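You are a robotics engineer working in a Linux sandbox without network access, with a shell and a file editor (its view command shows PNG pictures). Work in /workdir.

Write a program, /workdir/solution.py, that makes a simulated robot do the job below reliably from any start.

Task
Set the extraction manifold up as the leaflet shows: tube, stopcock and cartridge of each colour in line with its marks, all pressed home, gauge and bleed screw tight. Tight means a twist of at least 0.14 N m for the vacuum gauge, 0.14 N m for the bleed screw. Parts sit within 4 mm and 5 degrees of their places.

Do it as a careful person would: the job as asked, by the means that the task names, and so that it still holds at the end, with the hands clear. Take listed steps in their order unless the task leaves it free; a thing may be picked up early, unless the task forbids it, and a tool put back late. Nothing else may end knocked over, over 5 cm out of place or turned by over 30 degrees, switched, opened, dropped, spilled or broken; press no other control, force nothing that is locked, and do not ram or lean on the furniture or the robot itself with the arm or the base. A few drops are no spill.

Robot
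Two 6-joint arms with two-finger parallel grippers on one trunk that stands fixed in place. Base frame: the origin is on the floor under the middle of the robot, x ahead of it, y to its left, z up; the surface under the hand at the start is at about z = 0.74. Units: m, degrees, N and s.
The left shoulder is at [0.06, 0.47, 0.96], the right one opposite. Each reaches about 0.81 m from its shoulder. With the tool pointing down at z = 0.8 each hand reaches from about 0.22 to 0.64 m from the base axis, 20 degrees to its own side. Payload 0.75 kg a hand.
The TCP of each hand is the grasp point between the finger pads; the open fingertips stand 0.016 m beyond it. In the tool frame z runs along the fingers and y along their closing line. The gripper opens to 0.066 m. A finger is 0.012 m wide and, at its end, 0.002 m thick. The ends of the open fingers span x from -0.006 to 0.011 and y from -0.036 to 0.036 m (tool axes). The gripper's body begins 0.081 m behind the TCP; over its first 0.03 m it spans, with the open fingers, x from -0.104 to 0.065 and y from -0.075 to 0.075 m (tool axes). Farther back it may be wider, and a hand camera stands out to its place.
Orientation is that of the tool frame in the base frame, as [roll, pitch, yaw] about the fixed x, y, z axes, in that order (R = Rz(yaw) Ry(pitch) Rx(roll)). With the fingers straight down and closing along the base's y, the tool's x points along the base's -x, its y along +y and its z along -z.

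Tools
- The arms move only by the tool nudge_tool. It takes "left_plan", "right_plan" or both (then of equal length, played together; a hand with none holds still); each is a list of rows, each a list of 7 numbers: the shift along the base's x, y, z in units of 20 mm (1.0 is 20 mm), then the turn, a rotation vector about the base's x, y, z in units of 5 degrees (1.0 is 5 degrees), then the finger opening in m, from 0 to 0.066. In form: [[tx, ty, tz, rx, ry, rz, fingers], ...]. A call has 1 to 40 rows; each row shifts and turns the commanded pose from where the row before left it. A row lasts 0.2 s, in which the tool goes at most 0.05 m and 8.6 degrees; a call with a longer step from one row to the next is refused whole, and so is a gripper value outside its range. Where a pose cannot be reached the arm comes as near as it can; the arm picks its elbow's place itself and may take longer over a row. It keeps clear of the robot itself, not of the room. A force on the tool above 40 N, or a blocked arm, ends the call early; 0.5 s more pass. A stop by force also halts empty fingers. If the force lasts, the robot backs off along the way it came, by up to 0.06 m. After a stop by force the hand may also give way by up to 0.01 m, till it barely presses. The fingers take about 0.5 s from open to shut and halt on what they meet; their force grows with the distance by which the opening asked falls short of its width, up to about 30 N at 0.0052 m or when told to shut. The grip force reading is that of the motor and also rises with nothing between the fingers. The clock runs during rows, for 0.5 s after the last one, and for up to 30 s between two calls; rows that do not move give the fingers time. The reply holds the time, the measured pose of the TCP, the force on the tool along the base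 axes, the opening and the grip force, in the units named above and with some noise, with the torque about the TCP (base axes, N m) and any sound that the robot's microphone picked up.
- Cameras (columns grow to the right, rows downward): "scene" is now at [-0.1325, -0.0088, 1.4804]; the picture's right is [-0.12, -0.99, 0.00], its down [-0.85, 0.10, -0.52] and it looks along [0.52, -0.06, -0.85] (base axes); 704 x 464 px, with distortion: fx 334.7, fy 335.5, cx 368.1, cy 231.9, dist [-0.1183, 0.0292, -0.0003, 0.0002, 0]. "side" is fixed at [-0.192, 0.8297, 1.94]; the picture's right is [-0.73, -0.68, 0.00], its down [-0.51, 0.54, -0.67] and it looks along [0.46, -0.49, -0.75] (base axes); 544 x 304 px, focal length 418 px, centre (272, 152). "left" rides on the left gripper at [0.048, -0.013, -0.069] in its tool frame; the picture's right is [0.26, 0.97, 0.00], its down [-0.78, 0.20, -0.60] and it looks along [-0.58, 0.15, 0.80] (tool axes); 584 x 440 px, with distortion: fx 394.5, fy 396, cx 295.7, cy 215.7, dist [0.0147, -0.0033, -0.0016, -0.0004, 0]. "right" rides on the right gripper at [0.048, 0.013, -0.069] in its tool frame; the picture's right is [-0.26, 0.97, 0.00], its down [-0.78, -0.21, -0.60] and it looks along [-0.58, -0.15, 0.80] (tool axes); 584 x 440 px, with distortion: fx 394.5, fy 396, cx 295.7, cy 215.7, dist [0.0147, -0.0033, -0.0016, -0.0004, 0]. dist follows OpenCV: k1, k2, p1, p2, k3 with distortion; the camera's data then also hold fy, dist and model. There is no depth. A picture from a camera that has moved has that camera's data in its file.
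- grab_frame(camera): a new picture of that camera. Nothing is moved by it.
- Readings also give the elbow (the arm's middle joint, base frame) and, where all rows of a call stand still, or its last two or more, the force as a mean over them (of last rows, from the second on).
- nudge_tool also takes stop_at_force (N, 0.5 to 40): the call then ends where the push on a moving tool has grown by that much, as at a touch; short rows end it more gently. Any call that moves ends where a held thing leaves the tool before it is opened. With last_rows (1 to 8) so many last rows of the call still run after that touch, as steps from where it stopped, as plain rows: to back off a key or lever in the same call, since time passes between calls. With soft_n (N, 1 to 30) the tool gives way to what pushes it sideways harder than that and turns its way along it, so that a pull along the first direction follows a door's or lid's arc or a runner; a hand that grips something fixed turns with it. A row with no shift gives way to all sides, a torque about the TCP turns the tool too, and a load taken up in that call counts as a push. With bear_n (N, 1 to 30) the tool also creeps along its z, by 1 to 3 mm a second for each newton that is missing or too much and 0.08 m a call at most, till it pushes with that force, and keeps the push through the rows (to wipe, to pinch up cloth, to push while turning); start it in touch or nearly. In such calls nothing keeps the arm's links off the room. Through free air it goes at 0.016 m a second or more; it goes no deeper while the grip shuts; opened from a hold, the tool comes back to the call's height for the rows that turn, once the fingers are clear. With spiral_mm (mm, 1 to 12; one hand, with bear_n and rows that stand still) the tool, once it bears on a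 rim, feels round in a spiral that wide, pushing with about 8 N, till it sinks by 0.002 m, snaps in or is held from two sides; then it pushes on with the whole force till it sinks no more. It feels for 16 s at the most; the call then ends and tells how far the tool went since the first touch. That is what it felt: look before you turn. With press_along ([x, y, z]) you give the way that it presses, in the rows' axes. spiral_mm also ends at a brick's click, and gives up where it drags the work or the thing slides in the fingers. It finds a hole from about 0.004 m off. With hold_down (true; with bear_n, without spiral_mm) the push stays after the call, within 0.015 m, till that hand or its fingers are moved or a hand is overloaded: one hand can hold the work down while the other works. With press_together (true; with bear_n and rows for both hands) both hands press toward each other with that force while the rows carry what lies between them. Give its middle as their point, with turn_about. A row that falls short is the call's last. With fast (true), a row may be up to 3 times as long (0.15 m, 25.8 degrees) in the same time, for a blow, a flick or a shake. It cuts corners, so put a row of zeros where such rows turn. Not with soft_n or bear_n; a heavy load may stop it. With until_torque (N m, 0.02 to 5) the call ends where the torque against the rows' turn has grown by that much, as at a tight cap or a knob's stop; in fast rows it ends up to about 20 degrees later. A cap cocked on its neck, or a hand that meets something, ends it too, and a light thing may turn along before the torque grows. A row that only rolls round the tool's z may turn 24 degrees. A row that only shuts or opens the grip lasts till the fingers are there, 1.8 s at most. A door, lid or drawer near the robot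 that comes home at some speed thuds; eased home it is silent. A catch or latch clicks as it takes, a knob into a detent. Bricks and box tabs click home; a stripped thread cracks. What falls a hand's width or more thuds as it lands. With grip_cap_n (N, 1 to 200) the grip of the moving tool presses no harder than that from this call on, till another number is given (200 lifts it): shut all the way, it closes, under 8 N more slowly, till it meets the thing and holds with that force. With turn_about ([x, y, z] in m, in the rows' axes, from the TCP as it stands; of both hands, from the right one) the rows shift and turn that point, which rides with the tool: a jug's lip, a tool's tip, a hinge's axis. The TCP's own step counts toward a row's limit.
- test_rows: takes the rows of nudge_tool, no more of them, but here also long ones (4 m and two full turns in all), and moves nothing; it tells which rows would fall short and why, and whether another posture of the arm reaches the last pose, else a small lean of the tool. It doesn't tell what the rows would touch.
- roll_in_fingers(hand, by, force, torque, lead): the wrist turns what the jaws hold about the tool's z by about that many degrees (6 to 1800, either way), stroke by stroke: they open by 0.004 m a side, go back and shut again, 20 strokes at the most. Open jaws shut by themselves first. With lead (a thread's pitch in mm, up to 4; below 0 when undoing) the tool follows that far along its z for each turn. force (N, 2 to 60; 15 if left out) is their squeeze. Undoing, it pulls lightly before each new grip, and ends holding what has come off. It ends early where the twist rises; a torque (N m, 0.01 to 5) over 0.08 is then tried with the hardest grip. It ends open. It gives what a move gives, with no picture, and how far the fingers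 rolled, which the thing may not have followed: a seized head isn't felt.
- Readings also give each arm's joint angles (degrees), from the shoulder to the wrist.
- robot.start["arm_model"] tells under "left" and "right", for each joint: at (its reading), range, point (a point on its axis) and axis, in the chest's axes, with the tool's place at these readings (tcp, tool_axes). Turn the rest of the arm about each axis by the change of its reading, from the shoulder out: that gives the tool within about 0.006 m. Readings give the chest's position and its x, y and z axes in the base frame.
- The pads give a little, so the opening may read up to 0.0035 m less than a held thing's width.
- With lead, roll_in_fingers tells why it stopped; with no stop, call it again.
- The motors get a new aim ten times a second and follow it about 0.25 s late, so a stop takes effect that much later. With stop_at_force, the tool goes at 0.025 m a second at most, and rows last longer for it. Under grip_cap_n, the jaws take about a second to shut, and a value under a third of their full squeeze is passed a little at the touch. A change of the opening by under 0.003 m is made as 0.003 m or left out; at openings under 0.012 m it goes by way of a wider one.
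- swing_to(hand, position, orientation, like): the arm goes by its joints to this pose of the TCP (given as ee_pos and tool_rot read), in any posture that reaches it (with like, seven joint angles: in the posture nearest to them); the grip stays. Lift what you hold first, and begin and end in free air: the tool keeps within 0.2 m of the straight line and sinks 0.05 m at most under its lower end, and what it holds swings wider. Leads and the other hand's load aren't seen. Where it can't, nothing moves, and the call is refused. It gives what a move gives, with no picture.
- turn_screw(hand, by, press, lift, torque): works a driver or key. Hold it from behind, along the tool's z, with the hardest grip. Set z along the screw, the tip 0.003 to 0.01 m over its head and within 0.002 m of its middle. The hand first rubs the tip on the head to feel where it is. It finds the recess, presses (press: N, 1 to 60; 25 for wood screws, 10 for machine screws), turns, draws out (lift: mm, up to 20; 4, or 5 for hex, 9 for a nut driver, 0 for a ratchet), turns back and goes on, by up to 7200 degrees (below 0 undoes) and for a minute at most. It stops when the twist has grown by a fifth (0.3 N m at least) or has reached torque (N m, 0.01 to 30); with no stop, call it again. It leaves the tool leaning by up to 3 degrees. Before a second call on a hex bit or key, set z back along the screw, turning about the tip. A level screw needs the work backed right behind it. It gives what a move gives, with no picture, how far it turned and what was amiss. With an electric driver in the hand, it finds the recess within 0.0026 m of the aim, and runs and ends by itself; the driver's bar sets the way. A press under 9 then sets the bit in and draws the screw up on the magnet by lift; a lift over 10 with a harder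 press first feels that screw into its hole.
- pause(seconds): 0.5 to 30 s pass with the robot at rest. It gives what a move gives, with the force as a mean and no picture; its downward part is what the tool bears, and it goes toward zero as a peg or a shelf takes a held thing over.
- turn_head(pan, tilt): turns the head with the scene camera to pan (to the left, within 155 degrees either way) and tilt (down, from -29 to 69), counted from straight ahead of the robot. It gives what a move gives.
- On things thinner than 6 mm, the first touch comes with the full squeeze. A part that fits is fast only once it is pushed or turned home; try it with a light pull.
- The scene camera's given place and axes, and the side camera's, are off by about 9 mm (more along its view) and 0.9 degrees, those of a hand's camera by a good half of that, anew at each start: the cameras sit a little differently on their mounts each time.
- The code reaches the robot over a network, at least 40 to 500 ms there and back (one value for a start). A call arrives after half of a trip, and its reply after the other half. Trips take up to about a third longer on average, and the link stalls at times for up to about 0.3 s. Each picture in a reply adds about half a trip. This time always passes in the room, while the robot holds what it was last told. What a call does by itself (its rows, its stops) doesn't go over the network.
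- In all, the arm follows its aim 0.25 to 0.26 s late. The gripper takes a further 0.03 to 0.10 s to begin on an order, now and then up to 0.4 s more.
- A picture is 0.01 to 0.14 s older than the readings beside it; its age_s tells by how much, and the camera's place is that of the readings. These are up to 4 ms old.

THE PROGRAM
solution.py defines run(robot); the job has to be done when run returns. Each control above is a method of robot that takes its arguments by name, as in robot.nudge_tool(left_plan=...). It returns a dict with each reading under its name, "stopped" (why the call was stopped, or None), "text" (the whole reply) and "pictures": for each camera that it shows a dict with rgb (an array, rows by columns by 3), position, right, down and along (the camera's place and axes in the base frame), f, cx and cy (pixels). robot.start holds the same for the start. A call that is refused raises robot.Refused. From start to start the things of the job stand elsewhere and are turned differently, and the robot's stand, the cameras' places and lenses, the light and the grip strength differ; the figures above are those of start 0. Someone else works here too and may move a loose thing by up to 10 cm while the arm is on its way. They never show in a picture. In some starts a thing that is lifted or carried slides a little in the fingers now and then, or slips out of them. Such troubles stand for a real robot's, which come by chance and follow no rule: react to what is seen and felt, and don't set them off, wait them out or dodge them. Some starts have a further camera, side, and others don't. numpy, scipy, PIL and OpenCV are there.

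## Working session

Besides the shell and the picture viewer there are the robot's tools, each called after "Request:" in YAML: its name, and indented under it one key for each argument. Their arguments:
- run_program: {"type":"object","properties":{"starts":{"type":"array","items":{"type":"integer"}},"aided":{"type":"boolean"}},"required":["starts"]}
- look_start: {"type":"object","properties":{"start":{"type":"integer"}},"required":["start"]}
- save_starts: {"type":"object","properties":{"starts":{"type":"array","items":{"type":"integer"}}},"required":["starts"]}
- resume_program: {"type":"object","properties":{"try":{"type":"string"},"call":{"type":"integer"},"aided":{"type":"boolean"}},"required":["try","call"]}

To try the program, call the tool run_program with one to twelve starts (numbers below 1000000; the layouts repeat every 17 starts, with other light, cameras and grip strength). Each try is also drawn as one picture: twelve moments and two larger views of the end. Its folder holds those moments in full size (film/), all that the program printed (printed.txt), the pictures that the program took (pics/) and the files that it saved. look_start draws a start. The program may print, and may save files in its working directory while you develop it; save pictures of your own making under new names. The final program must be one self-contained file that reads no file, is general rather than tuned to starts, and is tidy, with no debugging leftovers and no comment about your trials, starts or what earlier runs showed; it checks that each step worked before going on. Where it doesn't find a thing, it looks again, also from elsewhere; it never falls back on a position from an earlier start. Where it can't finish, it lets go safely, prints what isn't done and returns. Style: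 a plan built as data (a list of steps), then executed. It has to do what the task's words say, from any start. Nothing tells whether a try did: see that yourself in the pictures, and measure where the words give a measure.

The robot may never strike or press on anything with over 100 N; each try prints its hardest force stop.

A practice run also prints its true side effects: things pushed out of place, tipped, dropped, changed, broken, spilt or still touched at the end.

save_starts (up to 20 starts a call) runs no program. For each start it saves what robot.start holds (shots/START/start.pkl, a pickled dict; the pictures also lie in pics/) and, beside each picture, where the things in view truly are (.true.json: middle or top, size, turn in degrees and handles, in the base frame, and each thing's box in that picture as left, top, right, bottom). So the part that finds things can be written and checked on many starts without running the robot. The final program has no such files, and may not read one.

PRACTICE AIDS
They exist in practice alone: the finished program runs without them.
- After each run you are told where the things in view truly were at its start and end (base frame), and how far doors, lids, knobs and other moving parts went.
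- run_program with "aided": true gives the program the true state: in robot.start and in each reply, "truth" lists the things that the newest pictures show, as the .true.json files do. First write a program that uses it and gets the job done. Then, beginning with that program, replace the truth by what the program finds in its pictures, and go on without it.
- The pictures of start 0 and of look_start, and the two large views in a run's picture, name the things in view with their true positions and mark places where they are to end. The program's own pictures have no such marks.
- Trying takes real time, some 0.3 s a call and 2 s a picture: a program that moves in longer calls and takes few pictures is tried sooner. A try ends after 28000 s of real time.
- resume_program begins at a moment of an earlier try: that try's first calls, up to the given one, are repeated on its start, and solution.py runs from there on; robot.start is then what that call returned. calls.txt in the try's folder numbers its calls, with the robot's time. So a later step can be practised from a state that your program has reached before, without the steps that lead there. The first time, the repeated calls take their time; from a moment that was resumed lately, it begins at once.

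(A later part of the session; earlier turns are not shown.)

```bash
cd /workdir/dev; ls; wc -l p*.py; ls /workdir; ls /workdir/tries 2>/dev/null | tail -20
```

```text
TR.pkl
b.sh
bak10
bak11
bak12
bak13
bak14
bak15
bak16
bak5
bak6
bak7
bak8
bak9
clean049.py
clean054.py
dbg.py
drun.py
dv.py
e1.py
e10.py
e11.py
e12.py
e2.py
e3.py
e4.py
e40.py
e5.py
e50.py
e51.py
e6.py
e60.py
e61.py
e7.py
e8.py
e9.py
e_body.py
ed.py
fin.sh
fl.py
geo.py
l.sh
m.py
maps.pkl
mk.sh
mont.py
names.py
p10_fitter.py
p11_crew.py
p12_strays.py
p13_run.py
p1_base.py
p2_solids.py
p3_vision.py
p4_things.py
p5_arm.py
p6_bench.py
p7_hand.py
p8_racks.py
p9_plan.py
plot.py
pm.py
r.py
s.sh
t1.py
t10.py
t100.py
t101.py
t102.py
t103.py
t11.py
t12.py
t13.py
t14.py
t15.py
t16.py
t17.py
t18.py
t19.py
t2.py
t20.py
t21.py
t22.py
t23.py
t24.py
t25.py
t26.py
t27.py
t28.py
t29.py
t3.py
t30.py
t31.py
t32.py
t33.py
t34.py
t4.py
t40.py
t41.py
t5.py
t50.py
t51.py
t52.py
t53.py
t54.py
t55.py
t56.py
t57.py
t58.py
t59.py
t6.py
t60.py
t61.py
t62.py
t63.py
t64.py
t65.py
t66.py
t67.py
t68.py
t69.py
t7.py
t70.py
t71.py
t72.py
t73.py
t74.py
t75.py
t76.py
t77.py
t8.py
t80.py
t81.py
t82.py
t83.py
t9.py
t90.py
t91.py
t92.py
t93.py
t94.py
t95.py
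t96.py
t97.py
unused.py
x.sh
x0.py
xrun.py
   490 p10_fitter.py
   302 p11_crew.py
   254 p12_strays.py
    10 p13_run.py
   107 p1_base.py
   169 p2_solids.py
   310 p3_vision.py
   204 p4_things.py
   228 p5_arm.py
   139 p6_bench.py
   278 p7_hand.py
   105 p8_racks.py
   265 p9_plan.py
    13 plot.py
    12 pm.py
  2886 total
__pycache__
dev
pics
runs
shots
solution.py
start0
```

```bash
cd /workdir/dev; cat p10_fitter.py
```

```text
# ----------------------------------------------------------------------------------------------
# Fetching and fitting
# ----------------------------------------------------------------------------------------------

# One way to do an errand: the thing's pose in its source's and its target's axes, and the tool's in its own.
Choice = namedtuple("Choice", "cost hand errand start seat grip")
# The stages of a push fit: how deep it must be by then and how far it must have sunk since the first touch
# (mm), and the force (N) that is tried next. After these, the fingertips press on its top.
STAGES, TOP_PRESSES = ((0.7, -9, 10), (0.7, -9, 16), (2.5, 0.6, 21), (3, 1, 26), (3, 1.5, 0)), (22, 27, 32)
# Where a part is set down in search of its hole, one try after the other (mm ahead and to the left).
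PECKS = ((0, 0), (-1.2, 0), (0, 1.2), (0, -1.2), (1.2, 0), (-1.8, 1.8), (-1.8, -1.8), (-2.8, 0))
# The twist (N m, beyond the wrist's friction) that ends a stroke, that is aimed at, and that will do.
SNUG, TIGHT, TIGHT_ENOUGH = 0.15, 0.24, 0.17
# The camera looks forward past the fingertips, so it sees more of what is below from a little way back.
STEP_BACK = pose((20 * MM, 0, -5 * MM))
# A load is put back and taken anew once it has swung by so many degrees in the fingers, or after so many attempts
# to fit it; a part that will not go back into its rack either is laid on the bench.
SWUNG, FITTING_ATTEMPTS, STOWING_ATTEMPTS = 15, 3, 2


class Fitter(Hand):
    """A hand that takes things from their places and fits them."""

    choice, tried, attempts = None, (), 0

    def send(self, aims, **options):
        stopped = super().send(aims, **options)
        if self.load and not self.opening and self.leeway(HANDLING[self.choice.errand.kind].width) < -3:
            errand, self.load, self.choice = self.choice.errand, None, None
            log('AT', fmt(self.tool)); truth(errand.name)  #D
            self.bench.lose(errand.source, errand.part, self.tool[:3, 3])
            raise Trouble(f"the {errand.name} has slipped out of the fingers")
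        return stopped

    def regard_load(self, picture):
        seen, errand = super().regard_load(picture), self.choice.errand
        if errand.target and lean_of(self.choice.grip @ self.load.grip) > SWUNG:
            self.choice = self.choice._replace(grip=inverse(self.load.grip))
            if not errand.target.is_rack:
                self.attempts = FITTING_ATTEMPTS
            raise Trouble(f"the {errand.name} has swung in the fingers")
        return seen

    def cost_at(self, tool, opening, rise=0.04, least=-np.inf):
        """What it costs to come down to a pose with the fingers open; infinite if the arm cannot, or if
        the hand has less room than the least."""
        cost = max(self.strain(tool), self.strain(lift(rise) @ tool))
        for height in (0, 0.012, 0.025, 0.04):
            if np.isfinite(cost):
                gap = self.clearance([lift(height) @ tool], hand_points(opening))
                cost += 0.5 * ramp(gap, 6 * MM, -2 * MM) ** 2 if gap > least else np.inf
        return cost

    def best_turn(self, errand, thing, place, grip, rise):
        """What it costs to hold the errand's thing at a place on another, and that place turned as is best."""
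        if not errand.part and thing is errand.target:
            return max(self.strain(lift(height) @ thing.frame @ place @ grip) for height in (0, rise)), place
        directed, stowed = bool(HANDLING[errand.kind].headings), thing is errand.target and thing.is_rack
        options = []
        for angle in range(-180, 180, 15) if stowed or not directed else (0,):
            turned = place @ planar(0, 0, angle)
            cost = self.cost_at(thing.frame @ turned @ grip, opening_for(errand.kind), rise, -MM if stowed else -np.inf)
            options.append((cost + directed * stowed * abs(angle) / 400, turned))
        return min(options, key=lambda option: option[0])

    def best_seat(self, errand, grip):
        return self.best_turn(errand, errand.target, errand.seat, grip, errand.entry + HOVER / 2)

    def choose(self, errand):
        """The best way for this hand to do an errand."""
        choices, start = [], errand.start
        with errand.source.lacking(errand.part):
            for grip, awkward in grips_for(errand.kind):
                awkward += 0.08 * sum(np.allclose(grip, c.grip) for c in self.tried if c.errand.name == errand.name)
                fetch, turned = self.best_turn(errand, errand.source, start, grip, 0.04)
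                fit, seat = self.best_seat(errand, grip)
                choices.append(Choice(awkward + fetch + fit, self, errand, turned, seat, grip))
        return min(choices, key=lambda choice: choice.cost)

    def sight(self, thing, hover, focus):
        """Goes to where a thing shows well near a pose, and looks at it; returns the picture."""
        self.travel(self.vantage(hover, apply(thing.frame, focus))[0])
        return self.look(thing, focus, first=True)

    def descend(self, thing, goal, focus, heights, point, within=1.3 * MM):
        """Comes down toward the pose goal() by three heights over it, with a look at the thing from the last two."""
        over = self.vantage(lift(heights[0]) @ goal(), apply(thing.frame, focus))[1]
        level = lift(max((over - self.tool)[2, 3], 0)) @ self.tool
        self.line_up(thing, lambda: lift(heights[1]) @ goal(), focus, point, 4 * MM, (level, over))
        self.line_up(thing, lambda: lift(heights[2]) @ goal(), focus, point, within)

    def line_up(self, thing, goal, focus, point, within, way=()):
        """Moves and looks by turns until a point of the tool is where the pose goal() puts it."""
        for attempt in range(5):
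            self.go(*(() if attempt else way), goal(), within=within, step=10 * MM, point=point)
            self.look(thing, focus)
            if self.miss(goal(), point) < within * (1 + 0.3 * attempt):
                return
            if self.resting and attempt:
                break
        raise Trouble(f"the {self.side} hand does not get into line with the {thing.name}")

    def leeway(self, width):
        """By how many mm the fingers stand wider than they should round a thing of some width."""
        return self.width / MM + 1.5 - width

    def close_on(self, name, width, leeway=3):
        opening = self.opening
        self.grip(0)
        if not -3 < self.leeway(width) < leeway:
            self.grip(opening)
            raise Trouble(f"the {name} is not between the fingers")

    def rise(self, height=0.05):
        self.go(self.within_reach(lift(height) @ self.tool), step=10 * MM, within=12 * MM)

    def lower(self, target):
        """Goes gently down to a pose that something may keep it from."""
        self.glide(target, step=5 * MM, free=False)

    def let_go(self, opening, height=0.05, back=0.0):
        self.grip(opening)
        self.load = self.choice = None
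        if back:
            self.lower(self.within_reach(self.tool @ lift(-back)))
        self.rise(height)

    def fetch(self, choice):
        errand, source, start = choice.errand, choice.errand.source, choice.start
        focus, astray = apply(start @ choice.grip, PAD), source is self.bench.stray
        if not np.isfinite(choice.cost):
            raise Trouble(f"no hand reaches both the {errand.name} and its seat")

        def goal():
            return source.frame @ start @ choice.grip

        self.opening, self.tried = opening_for(errand.kind, start), (*self.tried, choice)
        picture = self.sight(source, lift(0.065) @ goal(), focus)
        if source.is_rack:
            start = self.askew(picture, source, errand.part) @ start
        self.descend(source, goal, focus, (0.065, 0.035, 0), PAD, (2 if astray else 1.3) * MM)
        grip = inverse(self.tool) @ source.frame @ start
        try:
            self.close_on(errand.name, HANDLING[errand.kind].width, 6.5 if astray else 3)
        except Trouble:
            self.bench.lose(source, errand.part, self.tool[:3, 3])
            raise
        if errand.part:
            model = Model(part_solids(errand.part))
            del source.holds[errand.part]
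        else:
            model, source.frame = source.model, None
        self.load, self.choice, self.attempts = Load(model, grip, grip, SPINS.get(errand.kind, ())), choice, 0
        self.rise()
        if not self.regard_load(self.picture()) and astray:
            self.set_down(source.frame if errand.part else errand.seat)
            raise Trouble(f"the {errand.name} does not sit well in the fingers")

    def askew(self, picture, rack, part):
        """The change, in its rack's axes, by which a part leans or is turned there, if that is to be seen."""
        seat, off = rack.seat(part), self.stance(picture, rack, part, (1, 1, 2, 4, 4, 8))
        if off is None:
            return np.eye(4)
        if abs(yaw_of(off)) > 10:
            rack.holds[part] = seat_of(part, seat @ planar(0, 0, yaw_of(off)))
            raise Moved(f"the {part.colour} {part.kind} has turned")
        leans = np.linalg.norm(apply(off, UP * HANDLING[part.kind].height * MM)[:2]) > 1.5 * MM
        return seat @ off @ inverse(seat) if leans or abs(yaw_of(off)) > 4 else np.eye(4)

    def set_down(self, frame):
        """Sets the load down anyhow and draws the fingers back; it is a stray until it has been looked at."""
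        errand = self.choice.errand
        log('SPOT', fmt(frame))  #D
        self.travel(lift(0.025) @ frame @ inverse(self.load.grip))
        self.regard_load(self.picture())
        self.lower(lift(-2 * MM) @ frame @ inverse(self.load.grip))
        self.ease()
        self.bench.lose(errand.source, errand.part, frame[:3, 3])
        self.let_go(opening_for(errand.kind), back=0.045)

    def lay_down(self):
        """Sets the load down where it was meant to lie, or else on a free part of the bench."""
        errand, grip = self.choice.errand, inverse(self.load.grip)
        if not errand.target:
            return self.set_down(errand.seat)
        spots = lying_spots(self.bench, self, errand.kind) if errand.part else free_spots(self.bench, self, grip)
        if not spots:
            raise Trouble("there is no free place on the bench")
        self.set_down(spots[0][1])

    def put_back(self):
        """Gets rid of the load: a part goes back into its rack if it can, and anything else onto the bench."""
        errand, grip = self.choice.errand, inverse(self.load.grip)
        if errand.source.is_rack:
            self.attempts = self.attempts + 1 if errand.target.is_rack else 1
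            returns = [errand._replace(target=rack, seat=slot) for rack, slot in self.bench.slots(errand.part)]
            cost, seat, errand = min(((*self.best_seat(back, grip), back) for back in returns), key=lambda way: way[0])
            self.choice = self.choice._replace(errand=errand, grip=grip)
            if np.isfinite(cost) and self.attempts <= STOWING_ATTEMPTS:
                return self.insert(errand.target, seat)
        self.lay_down()

    def load_over(self, frame):
        """How high the load is over the given pose."""
        self.regard_load(self.picture())
        log('load', fmt(inverse(frame) @ self.tool @ self.load.grip), 'slid', fmt(self.choice.grip @ self.load.grip))  #D
        return (self.tool @ self.load.grip - frame)[2, 3]

    def insert(self, target, seat):
        """Lowers the part in the hand into its hole, makes it fast there as its kind needs, and leaves it."""
        errand, shift = self.choice.errand, PECKS[0]
        enter = self.snap_in if errand.kind in BANDS else self.thread_in
        if errand.kind == "tube" or target.is_rack:
            enter = self.slide_in
        mouth, heights = seat[:3, 3] + UP * errand.entry, errand.entry + np.array([HOVER, 15 * MM, 4 * MM])

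        def goal():
            tool = target.frame @ seat @ inverse(self.load.grip)
            return pose(apply(planar(0, 0, heading_of(tool)), np.r_[shift, 0] * MM)) @ tool

        self.sight(target, lift(heights[0]) @ goal(), mouth)
        self.descend(target, goal, mouth, heights, self.load.grip[:3, 3])
        self.snapped = False
        for shift in PECKS:
            if shift != PECKS[0]:
                self.line_up(target, lambda: lift(heights[2]) @ goal(), mouth, self.load.grip[:3, 3], 1.3 * MM)
            log('over', shift, fmt(inverse(target.frame @ seat) @ self.tool @ self.load.grip)); rel(target.name, errand.name)  #D
            if enter(errand, seat, goal()):
                break
        else:
            raise Trouble(f"the {errand.name} does not go into its hole")
        rel(target.name, errand.name)  #D
        target.holds[errand.part] = seat_of(errand.part, seat)
        self.let_go(opening_for(errand.kind), 0.025)
        if self.check_part(target, errand.part) is None:
            self.travel(self.vantage(self.tool, apply(target.frame, mouth))[0])
            if self.check_part(target, errand.part) is None:
                self.bench.lose(target, errand.part, apply(target.frame, mouth))
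                raise Trouble(f"the {errand.name} has not stayed in its place")
        rel(target.name, errand.name)  #D
        if enter == self.snap_in and not self.snapped:
            self.press_top(target, errand.part)
        self.rise(0.025)

    def slide_in(self, errand, seat, goal):
        """Lowers a loose fit through its mouth and down to its seat; tells whether it got there."""
        for height, allowed in ((max(errand.entry - 12 * MM, 0), errand.entry - 4 * MM), (-1.5 * MM, 4.5 * MM)):
            self.lower(lift(height) @ goal)
            if self.load_over(errand.target.frame @ seat) > allowed:
                self.lower(lift(errand.entry + 5 * MM) @ goal)
                return False
        self.ease()
        return True

    def snap_in(self, errand, seat, goal):
        """Sets a push fit on its hole; if it enters, presses it upright, harder and harder until it snaps home.
        Tells whether it has entered."""
        target, depths = errand.target, []
        self.push(lift(errand.entry - 2 * MM) @ goal, 5)
        for deep, sunk, force in STAGES:
            if self.snapped:
                break
            self.glance(target, seat[:3, 3] + UP * errand.entry)
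            height = (self.tool @ self.load.grip - target.frame @ seat)[2, 3]
            log('load', fmt(inverse(target.frame @ seat) @ self.tool @ self.load.grip), 'slid', fmt(self.choice.grip @ self.load.grip)); rel(target.name, errand.name)  #D
            depths.append((errand.entry - height) / MM)
            entered = depths[-1] > min(4.5, max(deep, depths[0] + sunk))
            if not entered and not self.tug(target, seat):
                return False
            if force:
                self.push(lift(height) @ target.frame @ seat @ inverse(self.load.grip), force)
                log('PUSH', force, self.snapped)  #D
        self.ease()
        return True

    def thread_in(self, errand, seat, goal):
        """Sets a screw on its hole and gives it a short turn; tells whether the thread has caught."""
        self.lower(lift(-3 * MM) @ goal)
        self.load_over(errand.target.frame @ seat)  #D
        axis = pose((errand.target.frame @ seat)[:3, 3])
        self.lower(axis @ planar(0, 0, -25) @ inverse(axis) @ lift(-3 * MM) @ goal)
        caught = self.tug(errand.target, seat)
        if caught:
            self.ease()
        return caught

    def tug(self, target, seat):
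        """Pulls the part up out of its hole. If its target is seen to come along instead, it sets both down
        again and returns True."""
        before, stood = self.tool, self.tool @ self.load.grip
        for height in (10 * MM, 15 * MM, 20 * MM):
            self.lower(lift(height) @ before)
            picture, risen = self.picture(), (self.tool - before)[2, 3]
            self.regard_load(picture)
            fit = Fit(picture, target.model, self.scene(target.model), lift(risen / 2) @ target.frame,
                      (1, 1, 5, 1.3, 1.3, 0.5), seat[:3, 3], (24, 8, 4))
            log('TUG', 'risen %.1f lid %.1f' % (risen * 1e3, risen * 500 + fit.change[2] * 1e3), fmt(inverse(fit.frame @ seat) @ self.tool @ self.load.grip))  #D
            if fit.support > 0.4 and risen / 2 + fit.change[2] > max(2 * MM, risen / 3):
                break
            above = (self.tool @ self.load.grip - fit.frame @ seat)[2, 3]
            if fit.support <= 0.4 or above > self.choice.errand.entry + 2 * MM:
                return False
        self.push(stood @ inverse(self.load.grip), 5)
        return True

    def press_top(self, lid, part):
        """Presses a push fit that stands in its hole home with the tips of the shut fingers."""
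        top = apply(lid.seat(part), UP * Model(part_solids(part)).corners[:, 2].max())
        tilt = 180 - lean_of(self.tool)
        tips = np.array([3.5 + min(tilt, 5), 0, 16]) * MM
        rotation = self.tool[:3, :3]

        def goal():
            return pose(apply(lid.frame, top), rotation) @ pose(-tips)

        self.go(lift(0.015) @ goal(), step=10 * MM, within=4 * MM)
        self.grip(0)
        for force in TOP_PRESSES:
            self.line_up(lid, lambda: lift(5 * MM) @ goal(), top, tips, 1.3 * MM)
            stopped = self.push(goal(), force)
            log('TOP', force, self.snapped, (self.tool - goal())[:3, 3].round(4) * 1e3)  #D
            if self.snapped or stopped:
                break
        self.rise(0.015)
        self.grip(opening_for(part.kind))
        if not self.snapped:
            off = self.check_part(lid, part)
            if off is None or off[2, 3] > 2.5 * MM:
                self.bench.lose(lid, part, apply(lid.frame, top))
                raise Trouble(f"the {part.colour} {part.kind} does not go home")

    def check_part(self, thing, part):
        """How a part that has been left stands to its seat; None if it is not seen there."""
        place = thing.seat(part)[:3, 3]
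        with thing.lacking(part):
            picture = self.glance(thing, place).matches.picture
        return self.stance(picture, thing, part, (1, 1, 4, 2, 2, 8))

    def tighten(self, lid, part):
        """Turns a screw that stands in its thread, stroke by stroke, until it is tight."""
        handling, x = HANDLING[part.kind], lid.holds[part][0]
        heading = self.bearing(apply(lid.frame, (x * MM, 0, 0))) + 80 - yaw_of(lid.frame)
        grip, focus = tool_pose(UP * (handling.height + 5) * MM, heading), apply(lid.seat(part), UP * 0.03)

        def goal():
            return lid.frame @ lid.seat(part) @ grip

        self.opening, frictions, nips = handling.opening * MM, [], 0
        self.sight(lid, lift(0.06) @ goal(), focus)
        self.descend(lid, goal, focus, (0.06, 0.03, 0), PAD)
        for _ in range(24):
            self.close_on(part.kind, handling.width)
            stopped, twist = self.roll(range(4, 161, 4), force=2, until_torque=SNUG)
            friction = np.median(frictions or [0.06])
            log('STROKE %.2f' % twist, 'z%.1f' % lid.holds[part][1], bool(stopped))  #D
            if stopped or twist > friction + SNUG:
                tight = self.nip(friction) > TIGHT_ENOUGH
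            else:
                tight, frictions = False, frictions + [twist]
            self.grip(handling.opening * MM)
            self.go(goal(), within=2.5 * MM)
            off = self.check_part(lid, part)
            if off is not None:
                lid.holds[part] = (x, lid.holds[part][1] + 0.7 * off[2, 3] / MM)
            if tight and lid.holds[part][1] < THREAD_END + 2.5:
                lid.holds[part] = (x, THREAD_END)
                return self.rise()
            nips += tight
            if nips > 2:
                break
            if self.miss(goal()) > 1.7 * MM:
                self.go(goal(), within=1.7 * MM)
        raise Trouble(f"the {part.kind} does not come tight in its seat")

    def nip(self, friction):
        """Turns on in small steps; returns the twist that the screw has taken."""
        twists = [self.roll([3] * 3)[1] - friction]
        while len(twists) < 9 and np.mean(twists[-2:]) < TIGHT or len(twists) < 2:
            twists.append(self.roll([3] * 3)[1] - friction)
        log('NIP', np.round(twists, 2), 'friction %.2f' % friction)  #D
        return np.mean(twists[-2:])

    def limb(self, tool):
        """Points along the gripper and the forearm."""
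        body, wrist = apply(tool, [-UP * 0.09, -UP * self.linkage.hand])
        return np.vstack([np.linspace(body, wrist, 4), np.linspace(wrist, self.linkage.shoulder + UP * 0.25, 8)])

    def viewpoints(self, thing, height, distances, shunned=None):
        """Poses from which all of a thing shows, the best first; they keep away from the shunned points."""
        place, rated = thing.frame[:3, 3] + UP * height, []
        for swing, tilt, distance in product(range(-80, 81, 20), (30, 20, 10), distances):
            heading = self.bearing(place) + swing
            end_on = np.cos(np.radians(heading - yaw_of(thing.frame))) ** 2
            view = self.view(place - apply(planar(0, 0, heading), (0.05 * end_on, 0, 0)), heading, tilt, distance)
            cost = self.strain(view) + abs(swing) / 250 - tilt / 100 + distance + 0.4 * end_on
            if shunned is not None and cdist(self.limb(view), shunned).min() < 0.25:
                continue
            if np.isfinite(cost):
                rated.append((cost, heading, view))
        while rated:
            _, heading, view = min(rated, key=lambda rating: rating[0])
            rated = [rating for rating in rated if abs(rating[1] - heading) > 1]
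            yield view

    def seek(self, thing, manner=FIRST_LOOK):
        """Where a thing is, from a view of all of it."""
        if not self.load:
            self.opening = WIDEST
        for view in islice(self.viewpoints(thing, 0.04, (0.3, 0.34)), 3):
            self.travel(view, within=10 * MM)
            fit = self.find(self.picture(), thing, manner=manner)
            if fit:
                return fit.frame
        raise Lost(thing)

    def inspect(self, thing):
        self.settle(thing, self.seek(thing))

    def overlooks(self, place, distance, swings):
        """Poses from which a place shows from one side after the other."""
        for swing in swings:
            rated = []
            for tilt in (-15, 0, 15, 30):
                view = self.view(place, self.bearing(place) + swing, tilt, distance)
                for _ in range(15):
                    if self.clearance([view], hand_points(WIDEST)) < 0.04:
                        view = lift(0.01) @ view
                rated.append((self.strain(view) + abs(tilt - 15) / 100, view))
            cost, view = min(rated, key=lambda rating: rating[0])
            if np.isfinite(cost):
                yield view

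    def surplus(self, place):
        """What shows from here beyond the map, which is first brought up to date round a place."""
        picture = self.picture()
        for thing in self.bench.things:
            near = np.linalg.norm(thing.frame[:3, 3] - place) < 0.2
            if near and thing is thing.stack[-1] and thing is not self.bench.leaflet:
                fit = Fit(picture, thing.model, self.scene(thing.model), thing.frame, **FIRST_LOOK)
                if sound(fit):
                    thing.move_to(fit.frame)
        return Surplus(picture, self.scene(None), self.bench)

    def watch(self, holder, tank, earlier):
        """From where it is, sees how the other hand's load stands to the tank, or else to the carrier in that,
        and places the tank on the map accordingly. Returns where it sees the tank, which it may have seen from
        here before, or None."""
        picture, (model, grip, *_) = self.picture(), holder.load
        grasp = fingers(holder.width)
        load = Fit(picture, model, self.scene(None) + [(grasp, holder.tool)], holder.tool @ grip,
                   (5, 5, 5, 1.5, 1.5, 2), inverse(grip)[:3, 3], (20, 8, 4))
        others = [(model, load.frame), (grasp, load.frame @ inverse(grip))]
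        for thing in tank.stack if sound(load) else ():
            over = lift(STACKING[thing.name])
            rim = UP * TANK_RIM * MM - over[:3, 3]
            fit = earlier is not None and Fit(picture, thing.model, self.scene(thing.model) + others, earlier @ over,
                                              pivot=rim, **NEXT_LOOK)
            if not (fit and sound(fit)):
                fit = self.find(picture, thing, rim, FIRST_LOOK, others)
            if fit:
                log('link', thing.name, (load.change[:3] * 1e3).round(1), 'rel', fmt(over @ inverse(fit.frame) @ load.frame)); rel('tank', holder.choice.errand.kind)  #D
                if holder.settle(thing, holder.tool @ grip @ inverse(load.frame) @ fit.frame, rim) > MOVED:
                    raise Moved("the tank has moved")
                return fit.frame @ inverse(over)
        return None

    def shift_tank(self, tank, wall, frames):
        """Takes the open tank by a wall and carries it, just off the bench, through the frames."""
        frames = [tank.frame] + frames[1:]
        grips = [held_at((wall.x, wall.y, WALL_HEIGHT), wall.heading, tilt) for tilt in np.linspace(0, wall.tilt, 5)]
        grip = min(grips, key=lambda grip: 0.1 * (1 + grip[2, 2]) / 0.25 + max(
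            stretch_cost(self.stretch(lift(0.02) @ frame @ grip)) for frame in frames))
        self.opening = 26 * MM
        self.travel(self.within_reach(lift(0.06) @ tank.frame @ grip @ STEP_BACK))
        marker = tank.stack[-1]
        fit = Fit(self.picture(), marker.model, self.scene(marker.model), marker.frame, **FIRST_LOOK)
        if fit.support < 0.5 or self.settle(marker, fit.frame) > MOVED:
            raise Lost(marker)
        self.go(lift(0.025) @ tank.frame @ grip, step=10 * MM, within=3 * MM)
        self.go(tank.frame @ grip, step=10 * MM)
        self.close_on("tank's wall", 6.5)
        if self.glide(*[lift(0.02) @ frame @ grip for frame in frames], step=10 * MM, free=False):
            reached = self.tool @ inverse(grip)
            frames.append(planar(*reached[:2, 3], yaw_of(reached), BENCH))
        self.lower(frames[-1] @ grip)
        self.ease()
        tank.move_to(self.tool @ inverse(grip))
        self.let_go(22 * MM)
        self.inspect(tank.stack[-1])
        log('goal', fmt(frames[-1]), 'tank', fmt(tank.frame)); truth('tank')  #D
```

```bash
cd /workdir/dev; cat p7_hand.py p8_racks.py
```

```text
# ----------------------------------------------------------------------------------------------
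# The hands: arms that see
# ----------------------------------------------------------------------------------------------

STRETCH, MOVED = 0.975, 15 * MM
# What the robot keeps its hands out of: its base, and a radius round each arm's pedestal.
BASE_FRONT, BASE_TOP, PEDESTAL = 0.168, 0.835, 0.12
PAD = np.array([2, 0, 6]) * MM
# Slack of a fit (mm, degrees) and its searches (pixels): before the arm's errors are known, at the first
# look after a long way, and at a look soon after another.
ROUGH_LOOK = {"slack": (12, 12, 6, 2, 2, 4), "searches": (48, 16, 6, 4)}
FIRST_LOOK = {"slack": (8, 8, 2, 0.5, 0.5, 3), "searches": (32, 10, 6, 4)}
NEXT_LOOK = {"slack": (1.5, 1.5, 1.2, 0.3, 0.3, 0.5), "searches": (14, 6, 4)}
# The same for a load that has kept its place in the fingers, and for one that has slid.
HELD = {"slack": (2, 1.2, 2, 1.2, 3, 6), "searches": (16, 6, 4)}
SLID = {"slack": (5, 1.2, 8, 1.2, 10, 10), "searches": (56, 16, 6, 4)}
# The angles by which a kind of part may have spun round its own axis unnoticed, and any load between the pads.
SPINS, SWINGS = {"stopcock": (-22, 22, -45, 45, -68, 68)}, (-20, 20, -40, 40)
# A thing in the hand: its pose in the tool's axes, as last seen and as it was taken.
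Load = namedtuple("Load", "model grip taken spins", defaults=[()])


@lru_cache
def hand_points(opening):
    """Points all over the fingers and the front of the gripper, in the tool's axes."""
    points = []
    for z in np.arange(16, -61, -5.0):
        half, thick = min(5 + 0.28 * (16 - z), 17.6) + 10 * (z < -32), min(1.7 + 0.436 * (16 - z), 26)
        middle = max(3.5 - 0.078 * (16 - z), 0)
        points += [(middle + x, side * (opening / MM / 2 + y), z)
                   for side in (1, -1) for x in (-half, 0, half) for y in (0.1 * (16 - z), thick)]
    rail = [(x, z) for x in (-22, 0, 22) for z in (-75, -100)]
    camera = (35, -78), (48, -70), (61, -71), (68, -87)
    housing = (-40, -87), (-60, -92), (-80, -95), (-105, -97), (-120, -120)
    for profile, half in ((rail, 77), (camera, 32), (housing, 28), (((-42, -145), (42, -145)), 42)):
        points += [(x, y, z) for x, z in profile for y in np.linspace(-half, half, half // 6)]
    return np.array(points) * MM


def stretch_cost(stretch):
    return sum(weight * np.maximum(excess, 0) ** 2
               for weight, excess in ((30, stretch - 0.9), (300, stretch - 0.945), (10, 0.42 - stretch)))


def sound(fit):
    """Whether a fit is borne out all round, or else mostly, with the thing just where it was expected."""
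    if fit.support > 0.6 and np.linalg.norm(fit.change[:3]) < (6 if fit.support > 0.75 else 2) * MM:
        return fit.weakest > 0.1 and fit.doubt < 3 * MM
    return fit.support > 0.45 and fit.weakest > 0.25 and fit.doubt < 2.5 * MM


def likeliest(fits):
    """The first of the fits, unless another is clearly better."""
    return max(fits, key=lambda fit: fit.support + 0.1 * (fit is fits[0]))


class Hand(Arm):
    """An arm with a camera, which keeps the map up to date."""

    def __init__(self, robot, side, bench):
        super().__init__(robot, side)
        self.bench = bench
        self.load = None
        self.mount, self.bench_colour, self.mount_support = None, None, 0.0
        self.calibrate(robot.start["pictures"][side])

    def calibrate(self, data):
        """Learns from a picture of the open fingers how the camera really sits on the hand."""
        picture = Picture(data)
        picture.frame = inverse(self.tool) @ picture.frame
        fit = Fit(picture, fingers(WIDEST), [], np.eye(4), (8, 8, 8, 0.7, 0.7, 0.7), searches=(64, 24, 8, 4))
        if fit.support >= self.mount_support:
            self.mount, self.bench_colour = inverse(fit.frame) @ picture.frame, picture.bench
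            self.mount_support = fit.support

    def stretch(self, targets):
        return self.linkage.stretch(np.asarray(targets))

    def distance(self, frame):
        return np.linalg.norm(frame[:3, 3] - self.linkage.shoulder)

    def bearing(self, place):
        """The heading from the shoulder to a place."""
        x, y = place[:2] - self.linkage.shoulder[:2]
        return np.degrees(np.arctan2(y, x))

    # Seeing

    def grab(self):
        reply = self.robot.grab_frame(camera=self.side)
        self.listen(reply)
        return reply["pictures"][self.side]

    def picture(self):
        return Picture(self.grab(), self.tool @ self.mount, self.bench_colour)

    def scene(self, without):
        """What the camera may see besides one model."""
        scene = [(fingers(self.width), self.tool)]
        scene += [(t.model, t.frame) for t in self.bench.things if np.linalg.norm((t.frame - self.tool)[:3, 3]) < 0.55]
        if self.load:
            scene.append((self.load.model, self.tool @ self.load.grip))
        return [(model, frame) for model, frame in scene if model is not without]

    def find(self, picture, thing, focus=(0, 0, 0), manner=FIRST_LOOK, others=()):
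        """The fit of a thing at its place on the map or else some way from it, if there is a sound one. The
        edges of a row of marks or parts also fit one step along the row, but their colours don't."""
        others = self.scene(thing.model) + list(others)

        def true(fit):
            return sound(fit) and (fit.support > 0.85 or not miscoloured(picture, thing.model, fit.frame, others))

        fits = [Fit(picture, thing.model, others, thing.frame, pivot=focus, **manner)]
        if thing is self.bench.stray:
            return fits[0] if sound(fits[0]) or fits[0].weakest > 0.55 else None
        if fits[0].support < 0.8 or not true(fits[0]):
            guesses = search_bench(picture, kinds_in(picture), thing.probes, thing.frame[:2, 3], (0.12, 0.12),
                                   yaw_of(thing.frame) + np.arange(-30, 31, 3), 3 * MM, base=thing.frame[2, 3])
            manner = dict(manner, searches=FIRST_LOOK["searches"])
            fits += [Fit(picture, thing.model, others, guess, pivot=focus, **manner) for _, guess in guesses]
        fits = [fit for fit in fits if true(fit)]
        return likeliest(fits) if fits else None

    def settle(self, thing, seen, focus=(0, 0, 0)):
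        """Moves a thing on the map to where it is seen, and tells how far that is. Its height is known,
        and corrects the hand's."""
        was, now, swing = apply(thing.frame, focus), apply(seen, focus), yaw_of(seen @ inverse(thing.frame))
        self.correct(self.offsets, self.shift + UP * (was - now)[2])
        thing.move_to(planar(*now[:2], swing, was[2]) @ pose(-was) @ thing.frame)
        return np.linalg.norm((now - was)[:2]) + 0.1 * abs(np.radians(swing))

    def glance(self, thing, focus):
        """Follows the load in the hand, and a thing if it shows well where the map has it. Returns the fit."""
        picture = self.picture()
        if self.load:
            self.regard_load(picture)
        fit = Fit(picture, thing.model, self.scene(thing.model), thing.frame, pivot=focus, **NEXT_LOOK)
        if sound(fit):
            self.settle(thing, fit.frame, focus)
            picture.frame = self.tool @ self.mount
        return fit

    def look(self, thing, focus=(0, 0, 0), first=False):
        """Places the thing anew on the map, and the load in the hand, from one picture, which it returns."""
        if first:
            picture = self.picture()
            if self.load:
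                self.regard_load(picture)
        else:
            fit = self.glance(thing, focus)
            picture = fit.matches.picture
            if sound(fit) or fit.matches.count < 100:
                return picture
        fit = self.find(picture, thing, focus)
        if not fit:
            raise Lost(thing)
        if self.settle(thing, fit.frame, focus) > MOVED:
            raise Moved(f"the {thing.name} has moved")
        picture.frame = self.tool @ self.mount
        return picture

    def regard_load(self, picture):
        """Sees how the load sits now; it can slide and turn in the plane of the pads, and roll between them.
        Tells whether it was made out."""
        model, grip, taken, spins = self.load

        def fit_at(guess, manner):
            return Fit(picture, model, self.scene(model), self.tool @ guess, pivot=apply(inverse(guess), PAD),
                       axes=spin(2, np.radians(heading_of(inverse(guess)))), **manner)

        fits = [fit_at(taken, HELD)]
        if fits[0].weakest < 0.4:
            fits.append(fit_at(taken, SLID))
        if max(fit.weakest for fit in fits) < 0.22:
            fits += [fit_at(taken @ planar(0, 0, angle), HELD) for angle in spins]
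        if max(fit.weakest for fit in fits) < 0.33:
            swung = [fit_at(pose(PAD, spin(1, np.radians(angle))) @ pose(-PAD) @ taken, SLID) for angle in SWINGS]
            fits += [fit for fit in swung if fit.weakest > 0.45]
        fit = likeliest(fits)
        if fit.support > 0.35:
            was, pads = grip, apply(inverse(taken), PAD)  #D
            grip = inverse(self.tool) @ fit.frame
            if np.linalg.norm((apply(grip, pads) - apply(was, pads))) > 2.5 * MM or np.linalg.norm(turn_vector((inverse(was) @ grip)[:3, :3])) > 0.07: log('SLIDE', _who(), fmt(inverse(was @ pose(pads)) @ grip @ pose(pads)), 's%.2f' % fit.support)  #D
            self.load = Load(model, grip, taken if fit is fits[0] else grip, spins)
        return fit.support > 0.35

    def stance(self, picture, thing, part, slack):
        """How a part stands to its seat on a thing; None if it is not seen there."""
        seat = thing.frame @ thing.seat(part)
        with thing.lacking(part):
            fit = likeliest([Fit(picture, Model(part_solids(part)), self.scene(None), seat @ planar(0, 0, angle), slack,
                                 searches=(24, 10, 6, 4)) for angle in (0, *SPINS.get(part.kind, ()))])
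        log('CHECK', thing.name, part.kind, fmt(inverse(seat) @ fit.frame), 's%.2f' % fit.support)  #D
        return inverse(seat) @ fit.frame if fit.support > 0.35 else None

    def view(self, place, heading, tilt, distance):
        """A pose from which the place shows just beyond the gap between the fingertips."""
        ray = unit(np.array([20, 0, 16]) * MM - self.mount[:3, 3])
        return self.within_reach(tool_pose(place, heading, tilt) @ pose(-self.mount[:3, 3] - distance * ray))

    # Moving

    def within_reach(self, target):
        """The target, drawn toward the shoulder, set more upright and rolled back as far as need be."""
        for _ in range(120):
            excess = self.linkage.excess(self.linkage.joints(target))
            if self.stretch(target) > STRETCH:
                target = pose(unit((self.linkage.shoulder - target[:3, 3]) * (1, 1, 0)) * 5 * MM) @ target
            elif excess[3:].any():
                swing = np.cross(UP, target[:3, 2]) if excess[3:5].any() else UP * np.sign(excess[5])
                target = pose(target[:3, 3], turn(0.03 * unit(swing)) @ target[:3, :3])
            else:
                break
        return target

    def strain(self, target):
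        """What it costs the arm to be at the target; infinite if it cannot, or if the hand would meet the robot."""
        joints, stretch = self.linkage.joints(target), self.stretch(target)
        if stretch > STRETCH + 0.01 or self.linkage.excess(joints).any():
            return np.inf
        if target[0, 3] < 0.4:
            points = apply(target, hand_points(0.03))
            on_base = (points[:, 0] < BASE_FRONT) & (points[:, 2] < BASE_TOP)
            if on_base.any() or np.linalg.norm(points[:, :2] - self.linkage.shoulder[:2], axis=1).min() < PEDESTAL:
                return np.inf
        return stretch_cost(stretch) + 0.03 * joints[5] ** 2 + 0.3 * ramp(np.degrees(joints[4]), 28, 10) ** 2

    def clearance(self, tools, points):
        """How near the points, given in the tool's axes, come to the bench or to a thing on it, up to 45 mm."""
        return self.bench.gaps(np.vstack([apply(tool, points) for tool in tools]), 45 * MM).min()

    @property
    def points(self):
        """Points all over the hand and its load, which may hang a little lower than it should."""
        if not self.load:
            return hand_points(self.opening)
        carried = np.vstack([self.load.model.edges(UP)[0][::4], self.load.model.corners - UP * 4 * MM])
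        return np.vstack([hand_points(self.opening), apply(self.load.grip, carried)])

    def vantage(self, hover, place):
        """The camera looks forward past the fingertips, so it sees a place below from some way back, and with
        the tool not too flat. Returns such a pose, and one over the hover pose that it can go straight on to."""
        points, backward = self.points, apply(planar(0, 0, heading_of(hover)), (-1, 0, 0))
        steeper = pose(rotation=spin(1, max(np.arcsin(-hover[:3, 2] @ backward) - np.radians(32), 0)))
        for height in np.arange(0, 0.09, 0.01):
            over = lift(height) @ hover
            for back in np.arange(0.01, 0.13, 0.01):
                view = pose(back * backward) @ over @ steeper
                x, _, z = apply(inverse(view), place) - self.mount[:3, 3]
                if -x > 0.42 * z:
                    break
            if self.clearance(self.linkage.between(over, view, 10 * MM), points) > 8 * MM:
                break
        return self.within_reach(view), self.within_reach(over)

    def travel(self, target, within=4 * MM):
        """Goes to the target, rising as far as it takes to pass over everything on the way."""
        start, points = self.tool, self.points
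        lowest = max(start[2, 3], target[2, 3])
        for height in np.arange(lowest, max(BENCH + 0.4, lowest + MM), 0.015):
            ends = [self.within_reach(lift(height - end[2, 3]) @ end) for end in (start, target)]
            route = [self.within_reach(tool) for tool in self.linkage.route(*ends)]
            if self.clearance(route, points) > 18 * MM:
                break
        self.go(*route, target, within=within, step=40 * MM)

    @property
    def parking(self):
        x, y, _ = self.linkage.shoulder
        return tool_pose((x + 0.24, y, BENCH + 0.29), 0)

    @property
    def parked(self):
        return self.miss(self.parking) < 30 * MM

    def park(self):
        if not self.parked:
            self.travel(self.parking, within=25 * MM)
# ----------------------------------------------------------------------------------------------
# The survey: what the racks hold, and how far the arms are off their readings
# ----------------------------------------------------------------------------------------------

ARM_DOUBT = np.r_[np.radians([0.8, 0.3, 0.3, 3.0, 2.0, 2.5]), np.array([4, 4, 3]) * MM]
# How far the scene camera's map may be off as a whole, and each thing on it (x, y, yaw).
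MAP_DOUBT, PLACE_DOUBT = np.array([14 * MM, 12 * MM, 0.7]), np.array([7 * MM, 7 * MM, 2.5])
# From where a rack is looked at, one try after the other: swing, tilt, distance, and how far it is searched for.
RACK_VIEWS = ((0, 25, 0.25, 0.03), (0, 20, 0.27, 0.04), (20, 15, 0.27, 0.04), (-20, 30, 0.25, 0.06))
Sighting = namedtuple("Sighting", "hand readings thing in_tool")


def shown(picture, kinds, frame, points, kind):
    """For each row of points of a thing (mm), how much of it looks like a kind of surface."""
    pixels = picture.project(apply(frame, np.array(points) * MM))
    return (picture.sample(pixels, kinds[kind]) * picture.shows(pixels)).mean(1)


def read_rack(picture, kinds, others, kind, rough, reach):
    """Takes the rack for one of this kind; returns how well that holds, the rack and its fit."""
    rack = make_rack(kind)
    frame = search_bench(picture, kinds, rack.probes, rough[:2, 3], (reach, reach),
                         yaw_of(rough) + np.arange(-10, 11, 2), 2 * MM, 1)[0][1]
    slots, certainty = (np.arange(5) - 2) * RACK_PITCH, 1.0
    for _ in range(2):
        if kind != "screw":
            band = [[(x + dx, 0, RACKS[kind][3] + BANDS[kind] + dz) for dx in (-3, 0, 3) for dz in (-5, -2, 2, 5)]
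                    for x in slots]
            evidence = np.array([shown(picture, kinds, frame, band, colour) for colour in COLOURS]).T
            order = linear_sum_assignment(-evidence)[1]
            rack, certainty = make_rack(kind, [COLOURS[k] for k in order]), evidence[range(5), order].min()
        fit = Fit(picture, rack.model, others, frame, **ROUGH_LOOK)
        frame = fit.frame
    if kind == "stopcock":
        handles = [[(x, -13, z) for z in (20, 23, 26)] for x in slots]
        certainty = min(certainty, shown(picture, kinds, frame, handles, "vivid").mean())
    return sound(fit) * (certainty > 0.3) * fit.support, rack, fit


class Survey:
    """Finds the errors of both arms and the places of things that best fit all sightings of those things."""

    def __init__(self, bench, hands):
        self.bench, self.hands, self.sightings, self.kinds = bench, hands, [], set(RACKS)
        self.rough = {thing: thing.frame for thing in bench.things}

    def read(self, hand, rack):
        """Learns from close by what a rack holds."""
        place, middle = rack.frame[:3, 3], UP * 0.6 * rack.model.corners[:, 2].max()
        facing = hand.bearing(place) + wrap(2 * (yaw_of(rack.frame) + 90 - hand.bearing(place))) / 2
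        guesses = [(kind, angle) for kind in self.kinds for angle in (0, 180)[:1 + (kind in ("stopcock", "screw"))]]
        for swing, tilt, distance, reach in RACK_VIEWS:
            hand.travel(hand.view(place + middle, facing + swing, tilt, distance), within=10 * MM)
            picture = hand.picture()
            kinds, others = kinds_in(picture), hand.scene(rack.model)
            (score, read, fit), kind, angle = max(
                ((read_rack(picture, kinds, others, kind, rack.frame @ planar(0, 0, angle), reach), kind, angle)
                 for kind, angle in guesses), key=lambda found: (found[0][0], found[0][2].support))
            log('READ', rack.name, kind, '%.2f' % score, fmt(inverse(rack.frame @ planar(0, 0, angle)) @ fit.frame))  #D
            if score > 0.72:
                self.kinds.remove(kind)
                read.frame = rack.frame @ planar(0, 0, angle)
                self.rough[read] = self.rough.pop(rack) @ planar(0, 0, angle)
                self.bench.racks[self.bench.racks.index(rack)] = read
                return self.record(hand, read, fit.frame)
            place = fit.frame[:3, 3] if fit.support > 0.6 else rack.frame[:3, 3]
        raise Trouble(f"the {rack.name} cannot be made out")

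    def record(self, hand, thing, seen):
        if np.linalg.norm((seen - thing.frame)[:2, 3]) > (35 if self.sightings else 60) * MM:
            self.sightings = [sighting for sighting in self.sightings if sighting.thing is not thing]
            self.rough[thing] = planar(*seen[:2, 3], yaw_of(seen), BENCH) @ inverse(thing.frame) @ self.rough[thing]
        self.sightings.append(Sighting(hand, hand.joints - hand.offsets, thing, inverse(hand.tool) @ seen))
        best = least_squares(self._misfit, np.zeros(21 + 3 * len(self.rough)), loss="soft_l1", f_scale=3)
        errors, frames = self._unpack(best.x)
        for other, error in errors.items():
            other.correct(error[:6], error[6:])
        for other, frame in frames.items():
            other.frame = frame
        log('CAL', hand.side, thing.name, np.degrees(hand.offsets).round(2), (hand.shift * 1e3).round(1), 'map', best.x[18:21].round(1), 'own', best.x[21:].reshape(-1, 3)[list(frames).index(thing)].round(1), 'res', best.fun[-6:].round(1), 'rms %.2f' % best.fun[len(best.x):].std())  #D

    def _unpack(self, unknowns):
        whole, changes = planar(*unknowns[18:21] * MAP_DOUBT), unknowns[21:].reshape(-1, 3) * PLACE_DOUBT
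        return (dict(zip(self.hands, unknowns[:18].reshape(2, 9) * ARM_DOUBT)),
                {thing: whole @ frame @ planar(*change) for (thing, frame), change in zip(self.rough.items(), changes)})

    def _misfit(self, unknowns):
        errors, frames = self._unpack(unknowns)
        misfits = [unknowns]
        for hand, readings, thing, in_tool in self.sightings:
            tool = pose(errors[hand][6:] - hand.shift) @ hand.linkage.tool(readings + errors[hand][:6])
            off = inverse(frames[thing]) @ tool @ in_tool
            misfits += [off[:3, 3] / MM, 3 * np.degrees(turn_vector(off[:3, :3]))]
        return np.concatenate(misfits)

    def circle(self, hand, thing):
        """Sights one thing from several sides."""
        for swing, tilt in ((-80, 20), (-35, 0), (35, 35), (80, 15)):
            place = thing.frame[:3, 3] + UP * 0.04
            view = hand.view(place, hand.bearing(place) + swing, tilt, 0.24)
            if np.isfinite(hand.strain(view)) and hand.clearance([view], hand_points(WIDEST)) > 0.04:
                hand.travel(view, within=15 * MM)
                fit = hand.find(hand.picture(), thing, manner=ROUGH_LOOK)
                if fit and fit.support > 0.6:
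                    self.record(hand, thing, fit.frame)
```

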